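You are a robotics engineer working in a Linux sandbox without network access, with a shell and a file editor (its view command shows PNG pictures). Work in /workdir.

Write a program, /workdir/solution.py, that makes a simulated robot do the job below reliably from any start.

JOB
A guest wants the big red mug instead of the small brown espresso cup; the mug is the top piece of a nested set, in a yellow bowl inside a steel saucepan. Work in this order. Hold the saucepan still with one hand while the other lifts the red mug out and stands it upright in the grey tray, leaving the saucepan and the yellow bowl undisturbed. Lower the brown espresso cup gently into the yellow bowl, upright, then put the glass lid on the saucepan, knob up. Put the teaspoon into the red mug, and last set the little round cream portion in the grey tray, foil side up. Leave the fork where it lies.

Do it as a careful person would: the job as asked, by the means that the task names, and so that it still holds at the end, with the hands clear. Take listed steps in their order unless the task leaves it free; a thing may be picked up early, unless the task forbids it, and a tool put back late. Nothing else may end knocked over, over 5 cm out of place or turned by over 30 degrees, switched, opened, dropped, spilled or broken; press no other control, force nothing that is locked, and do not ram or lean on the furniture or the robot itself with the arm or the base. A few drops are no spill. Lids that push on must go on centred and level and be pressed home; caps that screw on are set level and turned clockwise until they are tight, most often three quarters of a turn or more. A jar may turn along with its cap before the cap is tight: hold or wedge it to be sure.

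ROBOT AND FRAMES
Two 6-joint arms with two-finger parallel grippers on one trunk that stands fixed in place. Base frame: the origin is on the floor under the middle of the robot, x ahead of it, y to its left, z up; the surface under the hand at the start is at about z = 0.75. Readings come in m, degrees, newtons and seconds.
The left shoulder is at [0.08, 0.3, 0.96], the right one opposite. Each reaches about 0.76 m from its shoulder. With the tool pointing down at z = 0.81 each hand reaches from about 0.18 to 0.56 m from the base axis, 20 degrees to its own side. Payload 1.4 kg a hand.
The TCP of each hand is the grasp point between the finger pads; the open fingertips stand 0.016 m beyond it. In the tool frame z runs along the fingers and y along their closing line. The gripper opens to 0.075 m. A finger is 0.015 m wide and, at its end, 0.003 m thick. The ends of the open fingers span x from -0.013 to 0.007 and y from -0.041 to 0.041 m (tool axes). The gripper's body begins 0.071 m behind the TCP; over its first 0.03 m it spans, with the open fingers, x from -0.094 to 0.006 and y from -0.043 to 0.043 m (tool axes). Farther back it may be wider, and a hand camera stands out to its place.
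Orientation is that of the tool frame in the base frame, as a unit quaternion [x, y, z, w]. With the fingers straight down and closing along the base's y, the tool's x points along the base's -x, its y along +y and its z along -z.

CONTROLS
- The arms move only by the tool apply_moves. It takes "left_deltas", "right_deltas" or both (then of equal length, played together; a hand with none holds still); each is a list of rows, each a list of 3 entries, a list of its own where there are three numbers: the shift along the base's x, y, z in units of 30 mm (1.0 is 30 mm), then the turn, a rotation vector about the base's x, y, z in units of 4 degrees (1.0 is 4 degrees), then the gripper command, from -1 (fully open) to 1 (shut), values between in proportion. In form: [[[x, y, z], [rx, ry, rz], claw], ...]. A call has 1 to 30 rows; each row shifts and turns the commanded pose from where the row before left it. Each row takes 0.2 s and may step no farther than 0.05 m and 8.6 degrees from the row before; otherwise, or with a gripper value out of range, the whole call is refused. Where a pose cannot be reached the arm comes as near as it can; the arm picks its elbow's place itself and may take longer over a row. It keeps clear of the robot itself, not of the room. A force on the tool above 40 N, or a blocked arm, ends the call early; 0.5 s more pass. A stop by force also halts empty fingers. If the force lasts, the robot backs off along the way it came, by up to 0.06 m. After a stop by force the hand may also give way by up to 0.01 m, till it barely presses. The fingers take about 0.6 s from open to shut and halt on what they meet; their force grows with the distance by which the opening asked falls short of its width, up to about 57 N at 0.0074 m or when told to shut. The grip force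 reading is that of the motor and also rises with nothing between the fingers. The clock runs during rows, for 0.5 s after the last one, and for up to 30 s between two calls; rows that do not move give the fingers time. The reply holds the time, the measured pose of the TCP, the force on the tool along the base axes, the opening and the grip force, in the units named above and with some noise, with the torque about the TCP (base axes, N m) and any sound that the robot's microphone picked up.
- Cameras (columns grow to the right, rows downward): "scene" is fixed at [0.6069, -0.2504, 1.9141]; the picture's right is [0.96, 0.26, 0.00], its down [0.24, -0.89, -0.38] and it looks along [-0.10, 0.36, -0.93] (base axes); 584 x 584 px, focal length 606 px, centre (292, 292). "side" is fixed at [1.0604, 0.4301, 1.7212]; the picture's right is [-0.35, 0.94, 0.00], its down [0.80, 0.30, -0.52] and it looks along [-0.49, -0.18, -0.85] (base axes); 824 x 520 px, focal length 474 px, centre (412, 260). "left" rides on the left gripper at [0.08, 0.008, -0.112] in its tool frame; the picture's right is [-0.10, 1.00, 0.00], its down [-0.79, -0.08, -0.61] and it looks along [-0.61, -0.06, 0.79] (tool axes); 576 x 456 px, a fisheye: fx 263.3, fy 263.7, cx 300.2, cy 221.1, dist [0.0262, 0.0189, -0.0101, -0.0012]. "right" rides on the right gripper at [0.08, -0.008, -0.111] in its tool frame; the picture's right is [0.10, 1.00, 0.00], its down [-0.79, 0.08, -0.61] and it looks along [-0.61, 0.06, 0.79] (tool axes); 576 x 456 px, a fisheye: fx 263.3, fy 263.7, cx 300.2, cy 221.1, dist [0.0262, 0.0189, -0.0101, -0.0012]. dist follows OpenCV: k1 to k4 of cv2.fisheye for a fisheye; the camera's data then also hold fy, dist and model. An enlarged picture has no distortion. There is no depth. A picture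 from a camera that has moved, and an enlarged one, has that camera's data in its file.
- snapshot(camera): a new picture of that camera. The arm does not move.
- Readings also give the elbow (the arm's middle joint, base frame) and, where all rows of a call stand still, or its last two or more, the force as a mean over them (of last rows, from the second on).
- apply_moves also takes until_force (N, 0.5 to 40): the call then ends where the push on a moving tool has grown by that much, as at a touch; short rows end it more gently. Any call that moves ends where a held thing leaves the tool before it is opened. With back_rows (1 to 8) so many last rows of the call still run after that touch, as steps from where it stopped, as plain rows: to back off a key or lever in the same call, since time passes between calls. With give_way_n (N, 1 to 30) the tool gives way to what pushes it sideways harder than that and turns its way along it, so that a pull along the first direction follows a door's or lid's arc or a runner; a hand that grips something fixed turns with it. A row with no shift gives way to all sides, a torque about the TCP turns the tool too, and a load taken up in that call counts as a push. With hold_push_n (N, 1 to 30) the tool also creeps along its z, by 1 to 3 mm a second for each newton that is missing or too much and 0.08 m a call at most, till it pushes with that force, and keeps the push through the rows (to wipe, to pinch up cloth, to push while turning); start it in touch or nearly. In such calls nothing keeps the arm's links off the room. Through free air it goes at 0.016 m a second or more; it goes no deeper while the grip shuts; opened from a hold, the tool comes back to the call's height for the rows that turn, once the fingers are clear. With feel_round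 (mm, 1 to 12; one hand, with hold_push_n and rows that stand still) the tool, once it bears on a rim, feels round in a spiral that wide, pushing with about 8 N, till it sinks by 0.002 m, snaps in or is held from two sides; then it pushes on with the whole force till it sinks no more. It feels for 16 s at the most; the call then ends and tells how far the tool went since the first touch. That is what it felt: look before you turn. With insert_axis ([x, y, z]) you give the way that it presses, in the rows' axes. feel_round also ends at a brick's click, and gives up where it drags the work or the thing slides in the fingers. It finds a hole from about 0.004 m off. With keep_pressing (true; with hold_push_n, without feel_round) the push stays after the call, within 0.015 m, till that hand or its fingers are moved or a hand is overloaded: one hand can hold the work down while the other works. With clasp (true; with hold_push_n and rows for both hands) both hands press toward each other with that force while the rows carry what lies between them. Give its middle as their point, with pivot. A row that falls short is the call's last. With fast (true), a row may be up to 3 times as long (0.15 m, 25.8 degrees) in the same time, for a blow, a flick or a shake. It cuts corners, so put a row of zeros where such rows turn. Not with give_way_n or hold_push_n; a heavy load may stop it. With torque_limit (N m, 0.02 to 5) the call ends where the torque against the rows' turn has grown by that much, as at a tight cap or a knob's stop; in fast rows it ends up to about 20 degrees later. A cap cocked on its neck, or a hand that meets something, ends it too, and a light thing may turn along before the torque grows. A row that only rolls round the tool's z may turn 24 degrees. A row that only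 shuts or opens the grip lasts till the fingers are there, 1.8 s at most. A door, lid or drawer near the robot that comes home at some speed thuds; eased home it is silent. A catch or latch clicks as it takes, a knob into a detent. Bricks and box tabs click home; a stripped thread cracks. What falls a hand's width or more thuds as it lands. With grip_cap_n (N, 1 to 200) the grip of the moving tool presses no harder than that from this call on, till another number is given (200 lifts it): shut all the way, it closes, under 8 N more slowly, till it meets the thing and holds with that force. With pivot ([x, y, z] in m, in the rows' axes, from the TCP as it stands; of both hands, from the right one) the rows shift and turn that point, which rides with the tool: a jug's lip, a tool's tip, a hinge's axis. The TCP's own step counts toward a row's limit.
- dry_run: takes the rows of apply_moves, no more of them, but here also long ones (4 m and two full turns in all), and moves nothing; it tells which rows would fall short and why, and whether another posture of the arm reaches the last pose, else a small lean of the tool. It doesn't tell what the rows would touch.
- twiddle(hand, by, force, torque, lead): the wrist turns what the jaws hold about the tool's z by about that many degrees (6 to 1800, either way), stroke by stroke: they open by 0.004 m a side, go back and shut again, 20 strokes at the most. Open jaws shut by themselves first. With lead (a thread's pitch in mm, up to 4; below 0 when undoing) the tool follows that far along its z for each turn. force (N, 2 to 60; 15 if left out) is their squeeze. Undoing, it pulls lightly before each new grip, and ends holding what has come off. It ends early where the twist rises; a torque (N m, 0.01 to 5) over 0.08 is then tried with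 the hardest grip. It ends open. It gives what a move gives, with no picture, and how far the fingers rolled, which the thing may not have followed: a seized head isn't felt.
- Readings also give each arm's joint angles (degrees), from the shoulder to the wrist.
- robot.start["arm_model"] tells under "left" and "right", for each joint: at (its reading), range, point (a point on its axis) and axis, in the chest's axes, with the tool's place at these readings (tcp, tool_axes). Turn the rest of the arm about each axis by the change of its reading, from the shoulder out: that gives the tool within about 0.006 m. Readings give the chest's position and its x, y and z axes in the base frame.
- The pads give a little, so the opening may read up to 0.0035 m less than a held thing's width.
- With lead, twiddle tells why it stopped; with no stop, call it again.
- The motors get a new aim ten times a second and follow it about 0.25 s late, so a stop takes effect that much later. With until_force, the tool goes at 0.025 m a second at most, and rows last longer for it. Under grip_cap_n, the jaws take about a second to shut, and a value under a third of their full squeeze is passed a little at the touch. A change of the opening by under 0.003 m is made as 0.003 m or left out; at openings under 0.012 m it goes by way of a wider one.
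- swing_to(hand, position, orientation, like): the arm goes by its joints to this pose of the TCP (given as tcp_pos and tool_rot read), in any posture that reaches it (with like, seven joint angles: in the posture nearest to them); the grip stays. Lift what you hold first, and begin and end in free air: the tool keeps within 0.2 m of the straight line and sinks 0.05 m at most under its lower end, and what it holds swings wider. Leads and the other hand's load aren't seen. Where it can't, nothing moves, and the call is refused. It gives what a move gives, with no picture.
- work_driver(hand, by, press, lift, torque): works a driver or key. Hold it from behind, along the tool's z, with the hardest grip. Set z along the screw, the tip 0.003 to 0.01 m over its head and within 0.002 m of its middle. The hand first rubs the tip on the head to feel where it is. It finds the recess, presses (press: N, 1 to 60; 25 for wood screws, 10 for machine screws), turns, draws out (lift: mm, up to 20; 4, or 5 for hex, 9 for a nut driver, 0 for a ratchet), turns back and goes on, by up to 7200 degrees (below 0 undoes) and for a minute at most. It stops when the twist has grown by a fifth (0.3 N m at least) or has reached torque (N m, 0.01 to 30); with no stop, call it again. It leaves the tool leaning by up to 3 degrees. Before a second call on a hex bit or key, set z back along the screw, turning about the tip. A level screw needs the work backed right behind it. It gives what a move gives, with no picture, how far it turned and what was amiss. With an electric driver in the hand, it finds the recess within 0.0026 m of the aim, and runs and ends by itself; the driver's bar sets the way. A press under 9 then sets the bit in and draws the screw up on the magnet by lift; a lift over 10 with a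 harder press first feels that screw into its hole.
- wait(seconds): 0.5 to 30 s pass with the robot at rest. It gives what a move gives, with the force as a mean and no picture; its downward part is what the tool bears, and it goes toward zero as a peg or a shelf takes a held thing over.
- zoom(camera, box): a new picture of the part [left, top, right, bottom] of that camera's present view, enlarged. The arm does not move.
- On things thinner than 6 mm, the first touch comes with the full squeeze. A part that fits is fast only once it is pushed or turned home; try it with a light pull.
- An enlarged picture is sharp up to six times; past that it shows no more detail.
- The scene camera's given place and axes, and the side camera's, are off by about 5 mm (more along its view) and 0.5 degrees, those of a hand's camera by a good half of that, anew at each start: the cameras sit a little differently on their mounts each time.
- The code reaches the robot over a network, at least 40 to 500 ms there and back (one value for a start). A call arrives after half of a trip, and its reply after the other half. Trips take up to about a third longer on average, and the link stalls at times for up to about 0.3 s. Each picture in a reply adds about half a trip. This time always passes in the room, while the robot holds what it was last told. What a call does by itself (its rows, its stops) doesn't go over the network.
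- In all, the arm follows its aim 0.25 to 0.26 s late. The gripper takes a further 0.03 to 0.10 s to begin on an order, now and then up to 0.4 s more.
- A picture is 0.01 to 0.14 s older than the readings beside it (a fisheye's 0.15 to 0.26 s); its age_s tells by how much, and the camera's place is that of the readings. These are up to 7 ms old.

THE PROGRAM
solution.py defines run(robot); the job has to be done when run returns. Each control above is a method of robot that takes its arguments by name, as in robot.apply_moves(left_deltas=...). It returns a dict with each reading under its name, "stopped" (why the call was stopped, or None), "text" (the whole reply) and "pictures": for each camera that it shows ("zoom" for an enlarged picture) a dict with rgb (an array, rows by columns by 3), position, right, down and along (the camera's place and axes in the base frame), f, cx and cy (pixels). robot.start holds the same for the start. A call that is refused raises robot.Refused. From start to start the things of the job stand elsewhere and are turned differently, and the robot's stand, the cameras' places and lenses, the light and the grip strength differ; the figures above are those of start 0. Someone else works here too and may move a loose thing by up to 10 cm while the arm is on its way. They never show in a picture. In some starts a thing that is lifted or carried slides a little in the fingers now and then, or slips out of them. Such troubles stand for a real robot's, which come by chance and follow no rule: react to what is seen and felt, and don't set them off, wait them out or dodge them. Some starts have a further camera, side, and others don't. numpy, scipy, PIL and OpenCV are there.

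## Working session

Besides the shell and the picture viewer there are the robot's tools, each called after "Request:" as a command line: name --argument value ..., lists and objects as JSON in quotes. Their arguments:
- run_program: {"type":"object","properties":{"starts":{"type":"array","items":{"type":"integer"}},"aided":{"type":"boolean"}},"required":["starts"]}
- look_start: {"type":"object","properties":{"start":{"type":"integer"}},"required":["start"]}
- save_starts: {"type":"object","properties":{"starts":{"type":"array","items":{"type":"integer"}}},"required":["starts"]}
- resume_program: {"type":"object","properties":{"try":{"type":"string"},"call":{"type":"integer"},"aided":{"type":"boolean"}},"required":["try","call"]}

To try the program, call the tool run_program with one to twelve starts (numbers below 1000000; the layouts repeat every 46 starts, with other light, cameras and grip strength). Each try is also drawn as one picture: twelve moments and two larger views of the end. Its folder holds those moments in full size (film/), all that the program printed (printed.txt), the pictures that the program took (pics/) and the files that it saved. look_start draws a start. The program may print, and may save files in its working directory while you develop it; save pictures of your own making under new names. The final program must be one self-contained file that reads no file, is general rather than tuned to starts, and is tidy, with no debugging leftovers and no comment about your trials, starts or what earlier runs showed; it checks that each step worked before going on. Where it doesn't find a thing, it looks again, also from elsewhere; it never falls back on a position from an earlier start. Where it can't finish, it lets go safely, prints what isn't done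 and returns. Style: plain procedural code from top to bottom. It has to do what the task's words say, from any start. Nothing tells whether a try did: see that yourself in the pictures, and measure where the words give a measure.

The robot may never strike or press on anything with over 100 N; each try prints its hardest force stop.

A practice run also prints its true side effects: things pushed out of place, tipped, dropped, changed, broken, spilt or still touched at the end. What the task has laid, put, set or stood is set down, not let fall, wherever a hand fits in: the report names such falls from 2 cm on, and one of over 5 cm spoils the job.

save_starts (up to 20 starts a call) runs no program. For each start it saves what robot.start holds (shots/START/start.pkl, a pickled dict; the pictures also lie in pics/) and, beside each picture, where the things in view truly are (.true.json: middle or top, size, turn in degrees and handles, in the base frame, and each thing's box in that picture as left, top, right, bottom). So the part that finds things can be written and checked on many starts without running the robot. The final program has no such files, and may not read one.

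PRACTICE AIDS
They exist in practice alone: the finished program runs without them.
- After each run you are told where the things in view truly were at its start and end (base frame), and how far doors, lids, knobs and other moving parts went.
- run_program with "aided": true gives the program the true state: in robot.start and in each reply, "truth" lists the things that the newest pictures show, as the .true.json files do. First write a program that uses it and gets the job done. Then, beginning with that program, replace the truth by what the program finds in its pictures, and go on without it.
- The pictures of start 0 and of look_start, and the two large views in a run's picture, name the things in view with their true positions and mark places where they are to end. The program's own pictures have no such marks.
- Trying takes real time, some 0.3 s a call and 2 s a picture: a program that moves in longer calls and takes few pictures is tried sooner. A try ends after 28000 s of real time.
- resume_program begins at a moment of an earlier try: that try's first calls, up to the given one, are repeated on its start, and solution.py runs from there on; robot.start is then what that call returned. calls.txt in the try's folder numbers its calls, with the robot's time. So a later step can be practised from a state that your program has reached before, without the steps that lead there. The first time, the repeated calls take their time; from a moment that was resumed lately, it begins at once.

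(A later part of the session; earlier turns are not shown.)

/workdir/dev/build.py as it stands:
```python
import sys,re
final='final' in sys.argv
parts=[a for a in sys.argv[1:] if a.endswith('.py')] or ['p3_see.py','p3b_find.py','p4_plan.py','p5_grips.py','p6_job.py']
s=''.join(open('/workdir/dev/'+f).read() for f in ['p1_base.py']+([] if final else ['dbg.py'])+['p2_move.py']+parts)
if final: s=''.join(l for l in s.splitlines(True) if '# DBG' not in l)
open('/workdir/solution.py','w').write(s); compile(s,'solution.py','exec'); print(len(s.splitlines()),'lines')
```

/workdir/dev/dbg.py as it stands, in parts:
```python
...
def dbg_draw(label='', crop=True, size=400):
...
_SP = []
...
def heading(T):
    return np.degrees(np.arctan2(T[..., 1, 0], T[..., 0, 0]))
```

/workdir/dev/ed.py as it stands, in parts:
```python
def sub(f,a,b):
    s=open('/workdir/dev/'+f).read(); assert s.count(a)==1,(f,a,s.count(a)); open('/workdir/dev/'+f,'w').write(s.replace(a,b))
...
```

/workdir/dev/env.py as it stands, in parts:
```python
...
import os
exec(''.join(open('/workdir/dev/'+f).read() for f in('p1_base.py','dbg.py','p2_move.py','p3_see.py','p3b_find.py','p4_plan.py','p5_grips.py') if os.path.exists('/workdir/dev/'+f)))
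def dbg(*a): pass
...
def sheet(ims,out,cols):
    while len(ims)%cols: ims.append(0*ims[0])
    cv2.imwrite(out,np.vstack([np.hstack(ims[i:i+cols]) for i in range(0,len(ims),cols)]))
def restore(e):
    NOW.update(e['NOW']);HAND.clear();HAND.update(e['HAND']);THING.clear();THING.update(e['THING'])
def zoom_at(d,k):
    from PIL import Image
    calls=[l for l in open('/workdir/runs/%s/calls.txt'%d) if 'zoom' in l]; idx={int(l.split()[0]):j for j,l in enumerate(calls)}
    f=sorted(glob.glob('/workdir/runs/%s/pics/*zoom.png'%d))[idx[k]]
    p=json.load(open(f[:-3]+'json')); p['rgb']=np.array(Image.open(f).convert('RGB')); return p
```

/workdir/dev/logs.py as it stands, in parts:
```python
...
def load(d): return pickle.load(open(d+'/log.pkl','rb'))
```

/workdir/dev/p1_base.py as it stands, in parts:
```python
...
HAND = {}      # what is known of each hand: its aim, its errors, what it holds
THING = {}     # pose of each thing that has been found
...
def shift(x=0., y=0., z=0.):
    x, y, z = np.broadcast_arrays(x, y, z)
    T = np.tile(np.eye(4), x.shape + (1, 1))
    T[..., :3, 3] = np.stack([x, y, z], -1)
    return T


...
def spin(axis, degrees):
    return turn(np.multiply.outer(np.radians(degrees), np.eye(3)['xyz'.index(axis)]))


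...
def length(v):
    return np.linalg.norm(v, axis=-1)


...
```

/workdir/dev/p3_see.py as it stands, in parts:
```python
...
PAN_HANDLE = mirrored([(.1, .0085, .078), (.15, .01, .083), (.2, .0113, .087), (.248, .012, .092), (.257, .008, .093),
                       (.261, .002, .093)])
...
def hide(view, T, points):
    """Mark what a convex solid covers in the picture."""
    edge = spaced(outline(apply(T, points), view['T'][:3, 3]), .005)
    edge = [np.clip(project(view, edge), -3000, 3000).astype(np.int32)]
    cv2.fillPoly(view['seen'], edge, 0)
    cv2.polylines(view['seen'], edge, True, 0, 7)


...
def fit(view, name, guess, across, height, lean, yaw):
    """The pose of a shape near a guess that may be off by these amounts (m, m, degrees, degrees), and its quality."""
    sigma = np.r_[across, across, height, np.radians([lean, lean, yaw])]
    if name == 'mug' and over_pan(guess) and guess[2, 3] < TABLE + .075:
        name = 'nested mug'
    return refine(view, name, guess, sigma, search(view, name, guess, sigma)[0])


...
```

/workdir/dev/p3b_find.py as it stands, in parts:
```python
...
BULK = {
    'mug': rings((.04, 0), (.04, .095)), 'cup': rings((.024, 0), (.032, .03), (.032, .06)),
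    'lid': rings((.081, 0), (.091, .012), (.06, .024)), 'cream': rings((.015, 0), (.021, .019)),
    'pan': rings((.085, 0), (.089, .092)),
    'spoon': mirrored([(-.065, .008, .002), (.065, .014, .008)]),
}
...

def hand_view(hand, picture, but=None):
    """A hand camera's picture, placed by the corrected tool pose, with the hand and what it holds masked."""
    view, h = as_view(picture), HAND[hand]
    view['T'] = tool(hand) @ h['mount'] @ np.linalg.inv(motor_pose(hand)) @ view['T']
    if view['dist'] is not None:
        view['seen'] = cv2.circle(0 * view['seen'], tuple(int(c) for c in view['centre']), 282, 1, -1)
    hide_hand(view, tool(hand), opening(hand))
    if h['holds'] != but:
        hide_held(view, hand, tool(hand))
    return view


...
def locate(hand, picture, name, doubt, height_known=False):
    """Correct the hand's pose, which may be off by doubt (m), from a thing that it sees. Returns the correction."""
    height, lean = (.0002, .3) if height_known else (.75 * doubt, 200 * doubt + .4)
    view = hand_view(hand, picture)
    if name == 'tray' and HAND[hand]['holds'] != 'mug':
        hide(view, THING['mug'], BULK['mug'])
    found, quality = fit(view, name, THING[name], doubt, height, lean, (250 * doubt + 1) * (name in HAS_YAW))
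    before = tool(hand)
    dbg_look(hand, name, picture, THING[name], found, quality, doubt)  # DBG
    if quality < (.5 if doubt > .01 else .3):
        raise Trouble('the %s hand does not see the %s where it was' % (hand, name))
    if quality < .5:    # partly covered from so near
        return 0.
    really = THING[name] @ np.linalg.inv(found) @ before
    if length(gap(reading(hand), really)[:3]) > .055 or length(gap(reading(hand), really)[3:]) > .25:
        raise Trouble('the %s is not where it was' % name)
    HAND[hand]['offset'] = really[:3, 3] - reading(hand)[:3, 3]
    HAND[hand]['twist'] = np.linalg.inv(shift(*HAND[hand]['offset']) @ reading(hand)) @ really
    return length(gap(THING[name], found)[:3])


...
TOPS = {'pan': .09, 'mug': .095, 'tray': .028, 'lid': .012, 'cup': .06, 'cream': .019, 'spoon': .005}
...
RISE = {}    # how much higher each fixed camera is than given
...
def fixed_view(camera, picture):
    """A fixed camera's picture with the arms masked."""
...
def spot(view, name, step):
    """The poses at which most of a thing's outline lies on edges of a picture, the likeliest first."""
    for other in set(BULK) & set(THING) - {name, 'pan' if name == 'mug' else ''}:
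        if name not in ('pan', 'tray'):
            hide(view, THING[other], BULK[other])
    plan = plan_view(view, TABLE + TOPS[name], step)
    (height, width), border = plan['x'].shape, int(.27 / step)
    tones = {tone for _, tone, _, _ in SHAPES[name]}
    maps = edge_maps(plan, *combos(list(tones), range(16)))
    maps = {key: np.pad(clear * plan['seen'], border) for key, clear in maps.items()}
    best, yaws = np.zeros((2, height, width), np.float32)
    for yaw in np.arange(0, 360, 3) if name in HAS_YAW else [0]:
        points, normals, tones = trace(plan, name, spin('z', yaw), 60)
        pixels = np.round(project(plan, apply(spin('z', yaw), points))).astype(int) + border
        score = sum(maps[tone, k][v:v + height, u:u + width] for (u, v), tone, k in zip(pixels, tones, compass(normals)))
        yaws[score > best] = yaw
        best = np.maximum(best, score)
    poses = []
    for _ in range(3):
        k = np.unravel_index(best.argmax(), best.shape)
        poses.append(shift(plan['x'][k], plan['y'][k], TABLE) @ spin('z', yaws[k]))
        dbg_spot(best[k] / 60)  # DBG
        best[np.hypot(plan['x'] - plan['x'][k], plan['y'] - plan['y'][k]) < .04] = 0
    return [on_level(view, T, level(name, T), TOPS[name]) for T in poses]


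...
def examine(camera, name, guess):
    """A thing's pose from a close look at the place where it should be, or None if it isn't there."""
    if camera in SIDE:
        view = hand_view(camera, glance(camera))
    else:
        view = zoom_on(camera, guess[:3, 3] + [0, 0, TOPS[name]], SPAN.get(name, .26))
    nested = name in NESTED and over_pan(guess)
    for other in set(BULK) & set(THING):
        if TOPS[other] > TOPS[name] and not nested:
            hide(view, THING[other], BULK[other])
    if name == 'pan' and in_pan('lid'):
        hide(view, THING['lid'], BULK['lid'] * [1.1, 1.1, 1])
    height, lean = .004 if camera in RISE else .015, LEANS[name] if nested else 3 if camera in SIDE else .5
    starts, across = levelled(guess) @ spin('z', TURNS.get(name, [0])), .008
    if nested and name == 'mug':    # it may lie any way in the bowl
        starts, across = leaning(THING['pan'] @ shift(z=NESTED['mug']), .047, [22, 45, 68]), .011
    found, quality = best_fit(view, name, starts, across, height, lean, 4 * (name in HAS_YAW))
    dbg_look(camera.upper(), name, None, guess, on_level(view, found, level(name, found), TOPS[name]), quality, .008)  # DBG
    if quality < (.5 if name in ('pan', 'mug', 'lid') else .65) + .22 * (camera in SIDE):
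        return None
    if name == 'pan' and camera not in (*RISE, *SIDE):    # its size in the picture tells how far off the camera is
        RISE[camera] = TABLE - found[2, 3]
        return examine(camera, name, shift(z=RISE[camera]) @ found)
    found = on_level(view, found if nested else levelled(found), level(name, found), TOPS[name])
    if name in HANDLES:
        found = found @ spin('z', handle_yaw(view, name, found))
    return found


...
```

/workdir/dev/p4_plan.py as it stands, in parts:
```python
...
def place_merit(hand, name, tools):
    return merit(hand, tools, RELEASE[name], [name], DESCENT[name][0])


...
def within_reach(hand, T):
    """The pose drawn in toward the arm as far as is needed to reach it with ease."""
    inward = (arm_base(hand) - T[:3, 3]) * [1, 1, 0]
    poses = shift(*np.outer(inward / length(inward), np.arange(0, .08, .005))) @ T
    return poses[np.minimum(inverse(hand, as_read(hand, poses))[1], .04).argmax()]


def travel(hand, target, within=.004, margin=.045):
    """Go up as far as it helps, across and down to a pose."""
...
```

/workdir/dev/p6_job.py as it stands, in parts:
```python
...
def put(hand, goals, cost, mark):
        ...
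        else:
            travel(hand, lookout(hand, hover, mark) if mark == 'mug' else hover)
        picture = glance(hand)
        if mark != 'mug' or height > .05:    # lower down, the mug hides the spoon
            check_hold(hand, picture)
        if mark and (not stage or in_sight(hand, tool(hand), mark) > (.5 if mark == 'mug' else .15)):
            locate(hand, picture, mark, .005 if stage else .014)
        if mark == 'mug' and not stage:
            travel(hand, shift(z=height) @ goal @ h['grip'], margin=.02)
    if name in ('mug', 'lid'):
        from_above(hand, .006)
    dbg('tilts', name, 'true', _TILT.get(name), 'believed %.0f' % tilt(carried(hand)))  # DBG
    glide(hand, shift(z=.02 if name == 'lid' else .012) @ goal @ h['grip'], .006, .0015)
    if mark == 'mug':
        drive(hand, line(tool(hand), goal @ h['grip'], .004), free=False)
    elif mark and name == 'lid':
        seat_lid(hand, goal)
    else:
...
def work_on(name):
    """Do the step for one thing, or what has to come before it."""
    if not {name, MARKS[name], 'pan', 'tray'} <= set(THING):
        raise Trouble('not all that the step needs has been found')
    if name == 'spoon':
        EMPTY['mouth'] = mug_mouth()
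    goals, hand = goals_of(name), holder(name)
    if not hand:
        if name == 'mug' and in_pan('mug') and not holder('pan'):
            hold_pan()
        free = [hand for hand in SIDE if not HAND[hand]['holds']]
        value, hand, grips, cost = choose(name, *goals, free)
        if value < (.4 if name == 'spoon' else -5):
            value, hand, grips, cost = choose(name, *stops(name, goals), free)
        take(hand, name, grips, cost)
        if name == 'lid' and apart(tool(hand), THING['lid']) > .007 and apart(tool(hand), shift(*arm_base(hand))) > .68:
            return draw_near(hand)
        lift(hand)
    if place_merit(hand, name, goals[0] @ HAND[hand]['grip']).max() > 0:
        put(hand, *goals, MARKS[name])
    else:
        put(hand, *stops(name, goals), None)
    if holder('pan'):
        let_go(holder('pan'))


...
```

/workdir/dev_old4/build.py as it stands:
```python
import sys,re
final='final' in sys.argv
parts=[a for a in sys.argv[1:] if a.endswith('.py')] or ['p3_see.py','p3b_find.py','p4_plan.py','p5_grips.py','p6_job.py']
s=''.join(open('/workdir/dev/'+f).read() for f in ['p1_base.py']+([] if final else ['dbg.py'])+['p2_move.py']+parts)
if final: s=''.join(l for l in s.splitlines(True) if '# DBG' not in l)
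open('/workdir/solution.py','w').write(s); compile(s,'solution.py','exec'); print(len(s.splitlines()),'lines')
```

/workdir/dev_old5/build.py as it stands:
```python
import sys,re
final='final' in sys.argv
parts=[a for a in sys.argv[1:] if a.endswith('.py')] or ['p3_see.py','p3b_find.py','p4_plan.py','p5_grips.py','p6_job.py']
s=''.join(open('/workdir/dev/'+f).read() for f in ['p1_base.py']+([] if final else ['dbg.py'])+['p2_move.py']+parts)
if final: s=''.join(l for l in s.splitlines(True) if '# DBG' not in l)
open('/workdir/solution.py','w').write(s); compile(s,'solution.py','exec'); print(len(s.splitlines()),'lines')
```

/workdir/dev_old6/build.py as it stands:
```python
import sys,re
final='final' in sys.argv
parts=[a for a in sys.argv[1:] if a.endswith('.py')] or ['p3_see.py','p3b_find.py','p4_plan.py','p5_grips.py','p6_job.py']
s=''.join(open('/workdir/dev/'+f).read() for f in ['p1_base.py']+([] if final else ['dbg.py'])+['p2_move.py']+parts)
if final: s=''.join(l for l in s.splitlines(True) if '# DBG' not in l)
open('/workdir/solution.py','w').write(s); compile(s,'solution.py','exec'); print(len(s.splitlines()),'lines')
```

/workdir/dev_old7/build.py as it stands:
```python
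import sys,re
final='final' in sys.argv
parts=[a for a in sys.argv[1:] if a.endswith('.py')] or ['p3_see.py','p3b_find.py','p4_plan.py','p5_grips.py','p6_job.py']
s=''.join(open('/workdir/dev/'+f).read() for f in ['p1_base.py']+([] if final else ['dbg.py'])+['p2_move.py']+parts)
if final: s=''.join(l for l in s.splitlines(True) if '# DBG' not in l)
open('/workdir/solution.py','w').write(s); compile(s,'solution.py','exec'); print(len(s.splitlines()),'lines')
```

```bash
cd /workdir; rm -rf dev_old8; cp -r dev dev_old8; cat dev/ed.py dev/env.py; cat > /tmp/e.py <<'EOF'
exec(open('/workdir/dev/ed.py').read())
sub('p6_job.py', """    if place_merit(hand, name, goals[0] @ HAND[hand]['grip']).max() > 0:
""", """    direct = place_merit(hand, name, goals[0] @ HAND[hand]['grip'])
    if name == 'spoon':    # the mug's mouth is narrow: rather take a new grip than go in awkwardly
        direct -= goals[1] + .1
    if direct.max() > 0:
""")
sub('p6_job.py', """            travel(hand, shift(z=height) @ goal @ h['grip'], margin=.02)
""", """            travel(hand, within_reach(hand, shift(z=height) @ goal @ h['grip']), margin=.02)
""")
sub('p3b_find.py', """def hand_view(hand, picture, but=None):
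""", """def hide_thing(view, name):
    hide(view, THING[name], BULK[name])
    if name == 'pan':
        hide(view, THING[name], PAN_HANDLE * [1, 1.3, 1])


def hand_view(hand, picture, but=None):
""")
sub('p3b_find.py', """        hide(view, THING['mug'], BULK['mug'])
""", """        hide_thing(view, 'mug')
""")
sub('p3b_find.py', """        if name not in ('pan', 'tray'):
            hide(view, THING[other], BULK[other])
""", """        if name not in ('pan', 'tray'):
            hide_thing(view, other)
""")
sub('p3b_find.py', """        if TOPS[other] > TOPS[name] and not nested:
            hide(view, THING[other], BULK[other])
""", """        if TOPS[other] > TOPS[name] and not nested:
            hide_thing(view, other)
""")
EOF
python3 /tmp/e.py; diff dev dev_old8; ls runs/037_start14 runs/037_start14/pics | head -30; ls runs/037_start14/pics | wc -l; sed -n '165,215p' runs/037_start14/calls.txt | cut -c1-150
```

```text
def sub(f,a,b):
    s=open('/workdir/dev/'+f).read(); assert s.count(a)==1,(f,a,s.count(a)); open('/workdir/dev/'+f,'w').write(s.replace(a,b))
def fun(f,name,new):
    import re
    s=open('/workdir/dev/'+f).read(); a=s.index('def %s('%name); m=re.search(r'\n\n\n(?=\S)',s[a:]); b=a+m.end() if m else len(s)
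    open('/workdir/dev/'+f,'w').write(s[:a]+(new.strip('\n')+('\n\n\n' if m else '\n') if new else '')+s[b:])
import sys,time,glob,json,pickle
sys.path.insert(0,'/workdir/dev')
import os
exec(''.join(open('/workdir/dev/'+f).read() for f in('p1_base.py','dbg.py','p2_move.py','p3_see.py','p3b_find.py','p4_plan.py','p5_grips.py') if os.path.exists('/workdir/dev/'+f)))
def dbg(*a): pass
from logs import load
def sheet(ims,out,cols):
    while len(ims)%cols: ims.append(0*ims[0])
    cv2.imwrite(out,np.vstack([np.hstack(ims[i:i+cols]) for i in range(0,len(ims),cols)]))
def restore(e):
    NOW.update(e['NOW']);HAND.clear();HAND.update(e['HAND']);THING.clear();THING.update(e['THING'])
def zoom_at(d,k):
    from PIL import Image
    calls=[l for l in open('/workdir/runs/%s/calls.txt'%d) if 'zoom' in l]; idx={int(l.split()[0]):j for j,l in enumerate(calls)}
    f=sorted(glob.glob('/workdir/runs/%s/pics/*zoom.png'%d))[idx[k]]
    p=json.load(open(f[:-3]+'json')); p['rgb']=np.array(Image.open(f).convert('RGB')); return p
Common subdirectories: dev/old and dev_old8/old
diff dev/p3b_find.py dev_old8/p3b_find.py
35,40d34
< def hide_thing(view, name):
<     hide(view, THING[name], BULK[name])
<     if name == 'pan':
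<         hide(view, THING[name], PAN_HANDLE * [1, 1.3, 1])
< 
< 
74c68
<         hide_thing(view, 'mug')
---
>         hide(view, THING['mug'], BULK['mug'])
206c200
<             hide_thing(view, other)
---
>             hide(view, THING[other], BULK[other])
248c242
<             hide_thing(view, other)
---
>             hide(view, THING[other], BULK[other])
diff dev/p6_job.py dev_old8/p6_job.py
152c152
<             travel(hand, within_reach(hand, shift(z=height) @ goal @ h['grip']), margin=.02)
---
>             travel(hand, shift(z=height) @ goal @ h['grip'], margin=.02)
240,243c240
<     direct = place_merit(hand, name, goals[0] @ HAND[hand]['grip'])
<     if name == 'spoon':    # the mug's mouth is narrow: rather take a new grip than go in awkwardly
<         direct -= goals[1] + .1
<     if direct.max() > 0:
---
>     if place_merit(hand, name, goals[0] @ HAND[hand]['grip']).max() > 0:
runs/037_start14:
calls.txt
dbg.txt
film
film.png
fits.jpg
log.pkl
pics
printed.txt
solution.py

runs/037_start14/pics:
000_left.json
000_left.png
000_right.json
000_right.png
000_scene.json
000_scene.png
000_side.json
000_side.png
007_scene.json
007_scene.png
008_zoom.json
008_zoom.png
009_zoom.json
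009_zoom.png
010_scene.json
010_scene.png
011_zoom.json
011_zoom.png
1310
165 349.8 s apply_moves
166 351.2 s wait
167 358.0 s apply_moves
168 361.8 s apply_moves
169 363.6 s apply_moves
170 363.9 s zoom
171 365.1 s zoom
172 366.6 s zoom
173 367.4 s zoom
174 368.9 s zoom
175 370.3 s zoom
176 371.5 s zoom
177 372.6 s zoom
178 374.8 s zoom
179 376.0 s zoom
180 377.1 s zoom
181 379.3 s zoom
182 380.5 s zoom
183 381.7 s zoom
184 383.9 s zoom
185 385.1 s zoom
186 386.3 s zoom
187 388.4 s zoom
188 389.6 s zoom
189 390.7 s zoom
190 393.1 s zoom
191 394.4 s zoom
192 395.6 s zoom
193 398.1 s zoom
194 399.4 s zoom
195 400.6 s zoom
196 401.9 s zoom
197 404.9 s zoom
198 406.3 s zoom
199 407.7 s zoom
200 411.0 s zoom
201 412.4 s zoom
202 413.6 s zoom
203 416.6 s zoom
204 418.0 s zoom
205 419.3 s zoom
206 423.0 s zoom
207 424.3 s zoom
208 425.7 s zoom
209 429.7 s zoom
210 431.0 s zoom
211 432.1 s zoom
212 435.2 s zoom
213 436.3 s zoom
214 443.1 s apply_moves
215 443.5 s snapshot
```

```bash
cd /workdir; cat dev/logs.py; cat > /tmp/t40.py <<'EOF'
exec(open('/workdir/dev/env.py').read())
L=load('/workdir/runs/037_start14') if True else None
print(type(L), len(L))
e=L[0]
print(e.keys() if hasattr(e,'keys') else type(e))
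EOF
python3 /tmp/t40.py; sed -n 1,78p dev/dbg.py
```

```text
import pickle,glob,numpy as np
def load(d): return pickle.load(open(d+'/log.pkl','rb'))
<class 'list'> 654
dict_keys(['kind', 'hand', 'n', 'miss', 'free', 'q', 'dq', 'way', 'load', 'holds', 'F'])


import pickle as _pickle, time as _time
np.set_printoptions(precision=3, suppress=True, linewidth=200)
_LOG = []
_N = [0]
_TRUTH = {}
_NAMES = {'saucepan': 'pan', 'red mug': 'mug', 'yellow bowl': 'bowl', 'spoon tray': 'tray', 'espresso cup': 'cup',
          'saucepan lid': 'lid', 'teaspoon': 'spoon', 'cream portion': 'cream', 'fork': 'fork'}
def dbg(*a):
    with open('dbg.txt', 'a') as f: print('[%d %.0fs]' % (_N[0], NOW.get('time', 0)), *a, file=f)
def dbg_truth(reply):
    for t in reply.get('truth', []):
        n = _NAMES.get(t['name'], 'other')
        off = {'pan': (-.083, -.0485), 'mug': (-.0195, -.0475), 'cup': (-.013, -.03)}.get(n, (0, -t['size'][2] / 2))
        T = shift(*t['centre']) @ spin('z', t['yaw'])
        if n == 'mug' and t['tilt'] == 7: T = T @ spin('y', t['tilt'])
        _TILT[n] = t['tilt']
        _TRUTH[n] = T @ shift(off[0], 0, off[1])
def dbg_call(control, arguments, reply):
    _N[0] += 1
    dbg_truth(reply)
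    extra = [l for l in reply['text'].split('\n') if l and not l.startswith(('left_', 'right_', 'chest', 'time', 'stops so far', 'truth')) and 'allow a turn' not in l]
    if control == 'apply_moves' and (extra or reply['stopped']): dbg('!!', reply['stopped'], [e[:250] for e in extra])
def dbg_drive(hand, n, miss, free):
    h = HAND[hand]; T = reading(hand); q = inverse(hand, T)[0]
    dq = np.degrees(inverse(hand, h['aim'])[0] - q)
    _LOG.append(dict(kind='drive', hand=hand, n=n, miss=miss, free=free, q=q, dq=dq, way=h['way'].copy(), load=h['load'], holds=h['holds'], F=NOW[hand + '_ft_force']))
    if VERBOSE: dbg(' drive', hand[0], n, 'at', np.round(tool(hand)[:3, 3], 4), 'miss', np.round(miss[:3] * 1e3, 1), np.round(np.degrees(miss[3:]), 1), 'bias', np.round(h['bias'][:3] * 1e3), 'elb %.0f' % np.degrees(q[2]), 'F', NOW[hand + '_ft_force'], '' if free else 'contact')
def dbg_keep(kind, **k):
    import copy
    _LOG.append(dict(kind=kind, call=_N[0], truth=copy.deepcopy(_TRUTH), THING=copy.deepcopy(THING), HAND=copy.deepcopy(HAND), NOW={a: b for a, b in NOW.items() if a.startswith(('left_', 'right_'))}, **copy.deepcopy(k)))
def dbg_end():
    dbg_sheet()
    _pickle.dump(_LOG, open('log.pkl', 'wb'))
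VERBOSE = True
_FIT = {}
def dbg_fit(view, name, px, seen, good, miss):
    _FIT.update(view=view, name=name, px=px, seen=seen, good=good, miss=miss)
def dbg_draw(label='', crop=True, size=400):
    f = _FIT; im = np.clip(f['view']['rgb'][..., ::-1], 0, 255).astype(np.uint8)
    im = np.where(f['view']['seen'][..., None] > 0, im, im // 2 + np.uint8([50, 0, 0]))
    px = np.clip(f['px'], 0, im.shape[1::-1]); lo, hi = px.min(0), px.max(0); c = (lo + hi) / 2; r = max((hi - lo).max() / 2 + 25, 70) if crop else 290
    k = size / (2 * r); M = np.array([[k, 0, size / 2 - k * c[0]], [0, k, size / 2 - k * c[1]]])
    im = cv2.warpAffine(im, M, (size, size), flags=cv2.INTER_CUBIC)
    for p, s, g in zip(f['px'] * k + M[:, 2], f['seen'], f['good']):
        if np.abs(p).max() < 2000: cv2.circle(im, (int(p[0] * 16), int(p[1] * 16)), 14, (0, 255, 0) if g > .5 else (255, 0, 255) if s else (255, 200, 0), -1, cv2.LINE_AA, 4)
    cv2.putText(im, label, (3, size - 6), 0, .45, (0, 0, 0), 3); cv2.putText(im, label, (3, size - 6), 0, .45, (255, 255, 255), 1)
    return im
_SP = []
def dbg_spot(s): _SP.append(float(s))

_IMS = []
def dbg_look(hand, name, picture, guess, found, quality, doubt):
    g = gap(guess, found); h = HAND.get(hand, dict(offset=(found - _TRUTH.get(name, found))[:3, 3]))
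    dbg('LOOK' if doubt > 0 else 'HOLD', hand[0], name, 'doubt %.3f q %.2f' % (abs(doubt), quality), np.round(g[:3] * 1e3, 1), np.round(np.degrees(g[3:]), 1), 'offset', np.round(h['offset'] * 1e3), '#%d' % len(_IMS))
    _IMS.append(dbg_draw('%d %s %s %.2f' % (len(_IMS), hand[0], name, quality), size=260))
    dbg_keep('look', hand=hand, name=name, pic=picture, guess=guess, found=found, quality=quality, doubt=doubt)
def dbg_sheet():
    ims = list(_IMS)
    if not ims: return
    while len(ims) % 6: ims.append(0 * ims[0])
    cv2.imwrite('fits.jpg', np.vstack([np.hstack(ims[i:i + 6]) for i in range(0, len(ims), 6)]))
_SHOWN = {}
def dbg_true(*names):
    o = ''
    for n in names:
        if n in _TRUTH and (n not in _SHOWN or np.abs(_SHOWN[n] - _TRUTH[n])[:, 3].max() > .0015):
            if n in _SHOWN: o += ' | %s %s y%.0f t%s' % (n, np.round(_TRUTH[n][:3, 3], 4), heading(_TRUTH[n]), _TILT.get(n))
            _SHOWN[n] = _TRUTH[n].copy()
    if o: dbg('truth', o)
_TILT = {}
def dbg_vary():
    global CUP_OUT
    CUP_OUT = [.06, .08, .095][int(abs(NOW['left_tcp_pos'][0] + NOW['right_tcp_pos'][1] * 2) * 1e4) % 3]
    dbg('vary', CUP_OUT)
def heading(T):
    return np.degrees(np.arctan2(T[..., 1, 0], T[..., 0, 0]))
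```

```bash
cd /workdir; cat > /tmp/t40.py <<'EOF'
exec(open('/workdir/dev/env.py').read())
L=[e for e in load('/workdir/runs/037_start14') if e['kind']=='look' and e['name']=='spoon' and 170<e['call']<214]
restore(L[0]); RISE['scene']=0.; 
print({k:v[:3,3] for k,v in THING.items()})
ims=[]
for e in L:
    restore(e)
    p=zoom_at('037_start14',e['call'])
    d=length(e['guess'][:2,3]-[.426,.067])
    if d<.15:
        view=fixed_view('scene',p)
        for other in set(BULK)&set(THING):
            if TOPS[other]>TOPS['spoon']: hide_thing(view,other)
        T=shift(.426,.067,.75)@spin('z',-102)
        f,q=fit(view,'spoon',T,.008,.015,.5,4)
        print(e['call'],'guess',e['guess'][:3,3],heading(e['guess']),'old q %.2f'%e['quality'],'true-start q %.2f'%q,f[:3,3],heading(f))
        ims.append(dbg_draw('%d %.2f'%(e['call'],q),size=400))
looks={e['call'] for e in L}
for k in range(176,214):
    if k in looks: continue
    p=zoom_at('037_start14',k)
    cam='scene' if p['position'][0]<.8 else 'side'
    _SP.clear()
    g=spot(fixed_view(cam,p),'spoon',.001)
    print(k,cam,[(np.round(T[:2,3],3).tolist(),int(heading(T))) for T in g],np.round(_SP,2))
sheet(ims,'/tmp/a.jpg',4)
EOF
python3 /tmp/t40.py
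```

```text
{'pan': array([0.551, 0.127, 0.75 ]), 'mug': array([ 0.48 , -0.255,  0.753]), 'tray': array([ 0.478, -0.271,  0.75 ]), 'lid': array([0.551, 0.126, 0.837]), 'cup': array([0.574, 0.434, 0.75 ]), 'cream': array([ 0.336, -0.073,  0.75 ]), 'spoon': array([0.43 , 0.053, 0.916])}
175 guess [0.43  0.053 0.916] -173.03779060840023 old q 0.12 true-start q 0.85 [0.426 0.063 0.746] -101.2011778382382
177 guess [0.35  0.095 0.75 ] -179.99999499104368 old q 0.51 true-start q 0.66 [0.425 0.065 0.754] -102.1795334274735
180 guess [0.35  0.095 0.75 ] -179.99999499104368 old q 0.52 true-start q 0.83 [0.426 0.062 0.745] -101.04917264638264
194 guess [0.43  0.053 0.916] -173.03779060840023 old q 0.26 true-start q 0.00 [0.426 0.067 0.75 ] -102.0
200 guess [0.308 0.093 0.75 ] -164.99999798872526 old q 0.42 true-start q 0.00 [0.426 0.067 0.75 ] -102.0
208 guess [0.309 0.093 0.75 ] -164.99999798872526 old q 0.40 true-start q 0.85 [0.431 0.064 0.743] -102.145957418973
176 scene [([0.427, 0.064], -102), ([0.407, -0.182], -164), ([0.499, -0.166], -162)] [0.46 0.43 0.39]
179 scene [([0.21, 0.164], -89), ([0.213, 0.11], -89), ([0.211, 0.204], 96)] [0.46 0.42 0.41]
182 scene [([0.212, 0.186], 96), ([0.221, 0.086], -102), ([0.211, 0.226], 96)] [0.45 0.42 0.41]
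185 scene [([0.233, -0.359], -89), ([0.365, -0.322], -80), ([0.231, -0.228], -89)] [0.48 0.47 0.47]
188 scene [([0.543, 0.53], -84), ([0.53, 0.443], -89), ([0.527, 0.493], -89)] [0.35 0.34 0.32]
191 scene [([0.572, -0.225], -78), ([0.504, -0.165], -167), ([0.573, -0.169], 86)] [0.46 0.44 0.35]
195 scene [([0.241, -0.155], -102), ([0.236, 0.107], 80), ([0.465, -0.165], -159)] [0.42 0.39 0.39]
198 scene [([0.221, 0.258], 90), ([0.207, 0.299], 84), ([0.12, 0.265], -21)] [0.49 0.45 0.43]
201 scene [([0.176, 0.043], 26), ([0.231, 0.111], -99), ([0.22, 0.219], 96)] [0.38 0.37 0.37]
204 scene [([0.201, -0.473], -119), ([0.251, -0.451], -99), ([0.199, -0.403], 92)] [0.56 0.55 0.52]
207 scene [([0.88, 0.276], 96), ([0.728, 0.239], -117), ([0.898, 0.086], -75)] [0.31 0.3  0.28]
210 scene [([0.79, -0.145], -3), ([0.75, -0.145], -179), ([0.568, -0.165], 101)] [0.44 0.43 0.36]
213 scene [([0.79, -0.145], -3), ([0.726, -0.144], -179), ([0.911, -0.335], 74)] [0.43 0.43 0.33]
```

```bash
cd /workdir; python3 dev/build.py final; wc -l solution.py; grep -n -i "dbg\|open(\|truth" solution.py; python3 -m pyflakes solution.py 2>/dev/null; python3 -c "import ast;ast.parse(open('solution.py').read())"; awk 'length>125' solution.py | wc -l; cp solution.py cand_038.py
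```

```text
1472 lines
1472 solution.py
1
```

Request:
run_program --starts '[5000,5001,5002,5003,5004,5005,5006,5007,5008,5009,5010,5011]'

```text
start 5000: the program ran to its end; ended at 567 s after 317 calls; force stops 0; side effects: none; picture: runs/038_start5000/film.png
truly, at the start (base frame, m): saucepan middle [0.417, 0.18, 0.799], turned 180.0 degrees; red mug middle [0.476, 0.18, 0.823], turned -180.0 degrees; spoon tray middle [0.41, -0.203, 0.764], turned 59.0 degrees; yellow bowl middle [0.494, 0.18, 0.785], turned -180.0 degrees; espresso cup middle [0.45, 0.421, 0.78], turned 170.0 degrees; saucepan lid middle [0.762, 0.426, 0.779], turned -71.0 degrees; teaspoon middle [0.235, 0.378, 0.755], turned 81.0 degrees; cream portion middle [0.38, 0.019, 0.759], turned 36.0 degrees; fork middle [0.7, -0.1, 0.756], turned -180.0 degrees
truly, at the end (base frame, m): saucepan middle [0.42, 0.177, 0.799], turned -180.0 degrees; red mug middle [0.418, -0.169, 0.802], turned 130.0 degrees; spoon tray middle [0.41, -0.203, 0.764], turned 59.0 degrees; yellow bowl middle [0.498, 0.181, 0.785], turned -173.0 degrees; espresso cup middle [0.481, 0.19, 0.795], turned 151.0 degrees; saucepan lid middle [0.503, 0.178, 0.865], turned -112.0 degrees; teaspoon middle [0.435, -0.197, 0.816], turned 124.0 degrees; cream portion middle [0.323, -0.218, 0.763], turned -69.0 degrees

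start 5001: the program ran to its end; ended at 705 s after 384 calls; force stops 0; side effects: none; picture: runs/038_start5001/film.png
truly, at the start (base frame, m): saucepan middle [0.417, 0.18, 0.799], turned 180.0 degrees; red mug middle [0.476, 0.18, 0.823], turned -180.0 degrees; spoon tray middle [0.406, -0.131, 0.764], turned -120.0 degrees; yellow bowl middle [0.494, 0.18, 0.785], turned -180.0 degrees; espresso cup middle [0.438, 0.435, 0.78], turned 143.0 degrees; saucepan lid middle [0.782, 0.412, 0.779], turned 100.0 degrees; teaspoon middle [0.228, 0.396, 0.755], turned 40.0 degrees; cream portion middle [0.211, -0.053, 0.759], turned 6.0 degrees; fork middle [0.7, -0.1, 0.756], turned -180.0 degrees
truly, at the end (base frame, m): saucepan middle [0.423, 0.18, 0.799], turned 179.0 degrees; red mug middle [0.403, -0.105, 0.802], turned 163.0 degrees; spoon tray middle [0.406, -0.131, 0.764], turned -120.0 degrees; yellow bowl middle [0.503, 0.182, 0.785], turned 175.0 degrees; espresso cup middle [0.49, 0.197, 0.794], turned 127.0 degrees; saucepan lid middle [0.505, 0.179, 0.865], turned 74.0 degrees; teaspoon middle [0.435, -0.122, 0.818], turned 137.0 degrees; cream portion middle [0.321, -0.149, 0.763], turned -3.0 degrees
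Trouble: the right hand does not see the cream where it was

start 5002: the program ran to its end; ended at 503 s after 296 calls; force stops 0; side effects: none; picture: runs/038_start5002/film.png
truly, at the start (base frame, m): saucepan middle [0.467, 0.13, 0.799], turned 180.0 degrees; red mug middle [0.526, 0.13, 0.823], turned -180.0 degrees; spoon tray middle [0.501, -0.226, 0.764], turned 83.0 degrees; yellow bowl middle [0.544, 0.13, 0.785], turned -180.0 degrees; espresso cup middle [0.573, 0.456, 0.78], turned -12.0 degrees; saucepan lid middle [0.792, 0.352, 0.779], turned -34.0 degrees; teaspoon middle [0.29, 0.363, 0.755], turned 94.0 degrees; cream portion middle [0.346, -0.011, 0.759], turned -118.0 degrees; fork middle [0.75, -0.15, 0.756], turned -180.0 degrees
truly, at the end (base frame, m): saucepan middle [0.467, 0.13, 0.799], turned 180.0 degrees; red mug middle [0.498, -0.192, 0.802], turned 141.0 degrees; spoon tray middle [0.501, -0.226, 0.764], turned 83.0 degrees; yellow bowl middle [0.545, 0.134, 0.785], turned -174.0 degrees; espresso cup middle [0.545, 0.148, 0.797], turned 39.0 degrees; saucepan lid middle [0.551, 0.129, 0.865], turned -64.0 degrees; teaspoon middle [0.529, -0.219, 0.82], turned 144.0 degrees; cream portion middle [0.432, -0.275, 0.763], turned 161.0 degrees

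start 5003: the program ran to its end; ended at 448 s after 255 calls; force stops 0; side effects: none; picture: runs/038_start5003/film.png
truly, at the start (base frame, m): saucepan middle [0.417, 0.18, 0.799], turned 180.0 degrees; red mug middle [0.476, 0.18, 0.823], turned -180.0 degrees; spoon tray middle [0.448, -0.064, 0.764], turned 3.0 degrees; yellow bowl middle [0.494, 0.18, 0.785], turned -180.0 degrees; espresso cup middle [0.433, 0.384, 0.78], turned -154.0 degrees; saucepan lid middle [0.717, 0.377, 0.779], turned 12.0 degrees; teaspoon middle [0.316, 0.458, 0.755], turned 110.0 degrees; cream portion middle [0.266, -0.02, 0.759], turned -40.0 degrees; fork middle [0.7, -0.1, 0.756], turned -180.0 degrees
truly, at the end (base frame, m): saucepan middle [0.416, 0.181, 0.799], turned 179.0 degrees; red mug middle [0.456, -0.049, 0.802], turned 150.0 degrees; spoon tray middle [0.448, -0.064, 0.764], turned 3.0 degrees; yellow bowl middle [0.495, 0.183, 0.785], turned -175.0 degrees; espresso cup middle [0.477, 0.192, 0.795], turned 154.0 degrees; saucepan lid middle [0.5, 0.181, 0.865], turned -8.0 degrees; teaspoon middle [0.486, -0.067, 0.818], turned 147.0 degrees; cream portion middle [0.395, -0.136, 0.763], turned -140.0 degrees

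start 5004: the program ran to its end; ended at 616 s after 302 calls; force stops 0; side effects: none; picture: runs/038_start5004/film.png
truly, at the start (base frame, m): saucepan middle [0.467, 0.13, 0.799], turned 180.0 degrees; red mug middle [0.526, 0.13, 0.823], turned -180.0 degrees; spoon tray middle [0.523, -0.245, 0.764], turned -171.0 degrees; yellow bowl middle [0.544, 0.13, 0.785], turned -180.0 degrees; espresso cup middle [0.51, 0.395, 0.78], turned -172.0 degrees; saucepan lid middle [0.808, 0.362, 0.779], turned 55.0 degrees; teaspoon middle [0.269, 0.48, 0.755], turned -47.0 degrees; cream portion middle [0.255, -0.012, 0.759], turned 40.0 degrees; fork middle [0.75, -0.15, 0.756], turned -180.0 degrees
truly, at the end (base frame, m): saucepan middle [0.467, 0.131, 0.799], turned 179.0 degrees; red mug middle [0.522, -0.209, 0.802], turned 157.0 degrees; spoon tray middle [0.523, -0.245, 0.764], turned -171.0 degrees; yellow bowl middle [0.552, 0.129, 0.786], turned -177.0 degrees; espresso cup middle [0.541, 0.136, 0.799], turned 152.0 degrees; saucepan lid middle [0.551, 0.129, 0.865], turned 26.0 degrees; teaspoon middle [0.551, -0.227, 0.816], turned 155.0 degrees; cream portion middle [0.477, -0.32, 0.763], turned -72.0 degrees

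start 5005: the program ran to its end; ended at 617 s after 304 calls; force stops 0; side effects: none; picture: runs/038_start5005/film.png
truly, at the start (base frame, m): saucepan middle [0.467, 0.13, 0.799], turned 180.0 degrees; red mug middle [0.526, 0.13, 0.823], turned -180.0 degrees; spoon tray middle [0.498, -0.225, 0.764], turned -79.0 degrees; yellow bowl middle [0.544, 0.13, 0.785], turned -180.0 degrees; espresso cup middle [0.587, 0.371, 0.78], turned -83.0 degrees; saucepan lid middle [0.773, 0.389, 0.779], turned 8.0 degrees; teaspoon middle [0.337, 0.429, 0.755], turned -37.0 degrees; cream portion middle [0.307, -0.12, 0.759], turned -91.0 degrees; fork middle [0.75, -0.15, 0.756], turned -180.0 degrees
truly, at the end (base frame, m): saucepan middle [0.469, 0.128, 0.799], turned -180.0 degrees; red mug middle [0.483, -0.198, 0.802], turned 158.0 degrees; spoon tray middle [0.498, -0.225, 0.764], turned -79.0 degrees; yellow bowl middle [0.552, 0.132, 0.784], turned 171.0 degrees; espresso cup middle [0.536, 0.157, 0.792], turned 159.0 degrees; saucepan lid middle [0.552, 0.128, 0.865], turned -22.0 degrees; teaspoon middle [0.51, -0.217, 0.817], turned 129.0 degrees; cream portion middle [0.444, -0.297, 0.763], turned 102.0 degrees
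Trouble: the spoon has moved
Trouble: the right hand does not see the cream where it was

start 5006: the program ran to its end; ended at 498 s after 266 calls; force stops 0; side effects: none; picture: runs/038_start5006/film.png
truly, at the start (base frame, m): saucepan middle [0.467, 0.13, 0.799], turned 180.0 degrees; red mug middle [0.526, 0.13, 0.823], turned -180.0 degrees; spoon tray middle [0.481, -0.233, 0.764], turned -121.0 degrees; yellow bowl middle [0.544, 0.13, 0.785], turned -180.0 degrees; espresso cup middle [0.464, 0.433, 0.78], turned -152.0 degrees; saucepan lid middle [0.765, 0.378, 0.779], turned -21.0 degrees; teaspoon middle [0.271, 0.344, 0.755], turned 137.0 degrees; cream portion middle [0.255, -0.014, 0.759], turned -77.0 degrees; fork middle [0.75, -0.15, 0.756], turned -180.0 degrees
truly, at the end (base frame, m): saucepan middle [0.469, 0.13, 0.799], turned 180.0 degrees; red mug middle [0.493, -0.195, 0.802], turned 106.0 degrees; spoon tray middle [0.481, -0.233, 0.764], turned -121.0 degrees; yellow bowl middle [0.552, 0.133, 0.784], turned 153.0 degrees; espresso cup middle [0.554, 0.157, 0.792], turned 112.0 degrees; saucepan lid middle [0.553, 0.129, 0.865], turned -52.0 degrees; teaspoon middle [0.516, -0.225, 0.819], turned 171.0 degrees; cream portion middle [0.396, -0.247, 0.763], turned 131.0 degrees

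start 5007: the program ran to its end; ended at 546 s after 340 calls; force stops 0; side effects: none; picture: runs/038_start5007/film.png
truly, at the start (base frame, m): saucepan middle [0.467, 0.13, 0.799], turned 180.0 degrees; red mug middle [0.526, 0.13, 0.823], turned -180.0 degrees; spoon tray middle [0.374, -0.226, 0.764], turned -55.0 degrees; yellow bowl middle [0.544, 0.13, 0.785], turned -180.0 degrees; espresso cup middle [0.492, 0.348, 0.78], turned -156.0 degrees; saucepan lid middle [0.714, 0.355, 0.779], turned 163.0 degrees; teaspoon middle [0.303, 0.337, 0.755], turned 40.0 degrees; cream portion middle [0.265, -0.003, 0.759], turned -54.0 degrees; fork middle [0.75, -0.15, 0.756], turned -180.0 degrees
truly, at the end (base frame, m): saucepan middle [0.467, 0.13, 0.799], turned 180.0 degrees; red mug middle [0.375, -0.199, 0.802], turned -173.0 degrees; spoon tray middle [0.374, -0.226, 0.764], turned -55.0 degrees; yellow bowl middle [0.545, 0.133, 0.785], turned -173.0 degrees; espresso cup middle [0.523, 0.142, 0.796], turned 163.0 degrees; saucepan lid middle [0.551, 0.131, 0.865], turned 132.0 degrees; teaspoon middle [0.406, -0.211, 0.819], turned 124.0 degrees; cream portion middle [0.352, -0.313, 0.763], turned -124.0 degrees
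Trouble: the left hand does not see the cup where it was

start 5008: the program ran to its end; ended at 697 s after 346 calls; force stops 0; side effects: none; picture: runs/038_start5008/film.png
truly, at the start (base frame, m): saucepan middle [0.467, 0.13, 0.799], turned 180.0 degrees; red mug middle [0.526, 0.13, 0.823], turned -180.0 degrees; spoon tray middle [0.502, -0.155, 0.764], turned -159.0 degrees; yellow bowl middle [0.544, 0.13, 0.785], turned -180.0 degrees; espresso cup middle [0.526, 0.401, 0.78], turned -33.0 degrees; saucepan lid middle [0.8, 0.38, 0.779], turned -110.0 degrees; teaspoon middle [0.374, 0.341, 0.755], turned 37.0 degrees; cream portion middle [0.255, -0.087, 0.759], turned -93.0 degrees; fork middle [0.75, -0.15, 0.756], turned -180.0 degrees
truly, at the end (base frame, m): saucepan middle [0.467, 0.13, 0.799], turned 179.0 degrees; red mug middle [0.497, -0.117, 0.802], turned 161.0 degrees; spoon tray middle [0.502, -0.155, 0.764], turned -159.0 degrees; yellow bowl middle [0.549, 0.135, 0.785], turned 167.0 degrees; espresso cup middle [0.553, 0.16, 0.793], turned 49.0 degrees; saucepan lid middle [0.551, 0.13, 0.865], turned -141.0 degrees; teaspoon middle [0.525, -0.139, 0.818], turned 124.0 degrees; cream portion middle [0.476, -0.239, 0.763], turned 169.0 degrees

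start 5009: the program ran to its end; ended at 450 s after 268 calls; force stops 0; side effects: none; picture: runs/038_start5009/film.png
truly, at the start (base frame, m): saucepan middle [0.517, 0.13, 0.799], turned 180.0 degrees; red mug middle [0.576, 0.13, 0.823], turned -180.0 degrees; spoon tray middle [0.529, -0.228, 0.764], turned 23.0 degrees; yellow bowl middle [0.594, 0.13, 0.785], turned -180.0 degrees; espresso cup middle [0.497, 0.377, 0.78], turned 71.0 degrees; saucepan lid middle [0.695, 0.342, 0.779], turned -3.0 degrees; teaspoon middle [0.369, 0.321, 0.755], turned -124.0 degrees; cream portion middle [0.344, -0.068, 0.759], turned 125.0 degrees; fork middle [0.8, -0.15, 0.756], turned -180.0 degrees
truly, at the end (base frame, m): saucepan middle [0.517, 0.131, 0.799], turned 179.0 degrees; red mug middle [0.523, -0.199, 0.802], turned 174.0 degrees; spoon tray middle [0.529, -0.228, 0.764], turned 23.0 degrees; yellow bowl middle [0.595, 0.128, 0.785], turned -180.0 degrees; espresso cup middle [0.58, 0.135, 0.796], turned 128.0 degrees; saucepan lid middle [0.602, 0.129, 0.866], turned -25.0 degrees; teaspoon middle [0.555, -0.216, 0.819], turned 133.0 degrees; cream portion middle [0.503, -0.312, 0.763], turned 72.0 degrees

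start 5010: the program ran to its end; ended at 539 s after 290 calls; force stops 0; side effects: none; picture: runs/038_start5010/film.png
truly, at the start (base frame, m): saucepan middle [0.467, 0.13, 0.799], turned 180.0 degrees; red mug middle [0.526, 0.13, 0.823], turned -180.0 degrees; spoon tray middle [0.441, -0.269, 0.764], turned 120.0 degrees; yellow bowl middle [0.544, 0.13, 0.785], turned -180.0 degrees; espresso cup middle [0.572, 0.427, 0.78], turned -18.0 degrees; saucepan lid middle [0.8, 0.371, 0.779], turned -137.0 degrees; teaspoon middle [0.368, 0.399, 0.755], turned -50.0 degrees; cream portion middle [0.249, 0.053, 0.759], turned -60.0 degrees; fork middle [0.75, -0.15, 0.756], turned -180.0 degrees
truly, at the end (base frame, m): saucepan middle [0.467, 0.129, 0.799], turned -180.0 degrees; red mug middle [0.439, -0.239, 0.802], turned 174.0 degrees; spoon tray middle [0.441, -0.269, 0.764], turned 120.0 degrees; yellow bowl middle [0.546, 0.134, 0.785], turned -174.0 degrees; espresso cup middle [0.547, 0.146, 0.797], turned 30.0 degrees; saucepan lid middle [0.55, 0.129, 0.865], turned -166.0 degrees; teaspoon middle [0.469, -0.249, 0.818], turned 131.0 degrees; cream portion middle [0.413, -0.353, 0.763], turned -135.0 degrees

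start 5011: the program ran to its end; ended at 650 s after 333 calls; force stops 0; side effects: none; picture: runs/038_start5011/film.png
truly, at the start (base frame, m): saucepan middle [0.467, 0.13, 0.799], turned 180.0 degrees; red mug middle [0.526, 0.13, 0.823], turned -180.0 degrees; spoon tray middle [0.47, -0.226, 0.764], turned -5.0 degrees; yellow bowl middle [0.544, 0.13, 0.785], turned -180.0 degrees; espresso cup middle [0.36, 0.441, 0.78], turned -125.0 degrees; saucepan lid middle [0.799, 0.33, 0.779], turned 36.0 degrees; teaspoon middle [0.423, 0.331, 0.755], turned 5.0 degrees; cream portion middle [0.315, -0.091, 0.759], turned 168.0 degrees; fork middle [0.75, -0.15, 0.756], turned -180.0 degrees
truly, at the end (base frame, m): saucepan middle [0.467, 0.13, 0.799], turned 180.0 degrees; red mug middle [0.473, -0.197, 0.802], turned 147.0 degrees; spoon tray middle [0.47, -0.226, 0.764], turned -5.0 degrees; yellow bowl middle [0.545, 0.133, 0.785], turned -173.0 degrees; espresso cup middle [0.527, 0.142, 0.795], turned 153.0 degrees; saucepan lid middle [0.551, 0.13, 0.865], turned 19.0 degrees; teaspoon middle [0.502, -0.22, 0.818], turned 127.0 degrees; cream portion middle [0.408, -0.29, 0.763], turned 104.0 degrees
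```

```bash
cd /workdir; cmp solution.py cand_038.py && cp solution.py banked_038.py && echo banked; cmp solution.py runs/038_start5000/solution.py && echo "same as run 038"; ls runs/038_start5000 runs/038_start5000/film; python3 -c "
from PIL import Image
import glob
print(Image.open('runs/038_start5000/film.png').size)
for f in sorted(glob.glob('runs/038_start5000/film/*'))[-4:]:
    try: print(f, Image.open(f).size)
    except Exception as e: print(f)
"; for r in runs/038_*; do echo "$r: $(cat $r/printed.txt 2>/dev/null | tr '\n' ';')"; done
```

```text
banked
same as run 038
runs/038_start5000:
calls.txt
film
film.png
pics
printed.txt
solution.py

runs/038_start5000/film:
00_0s.png
01_19s.png
02_42s.png
03_71s.png
04_103s.png
05_135s.png
06_183s.png
07_233s.png
08_294s.png
09_370s.png
10_460s.png
11_567s.png
(1280, 1000)
runs/038_start5000/film/08_294s.png (640, 400)
runs/038_start5000/film/09_370s.png (640, 400)
runs/038_start5000/film/10_460s.png (640, 400)
runs/038_start5000/film/11_567s.png (640, 400)
runs/038_start5000: 
runs/038_start5001: Trouble: the right hand does not see the cream where it was;
runs/038_start5002: 
runs/038_start5003: 
runs/038_start5004: 
runs/038_start5005: Trouble: the spoon has moved;Trouble: the right hand does not see the cream where it was;
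runs/038_start5006: 
runs/038_start5007: Trouble: the left hand does not see the cup where it was;
runs/038_start5008: 
runs/038_start5009: 
runs/038_start5010: 
runs/038_start5011: 
```

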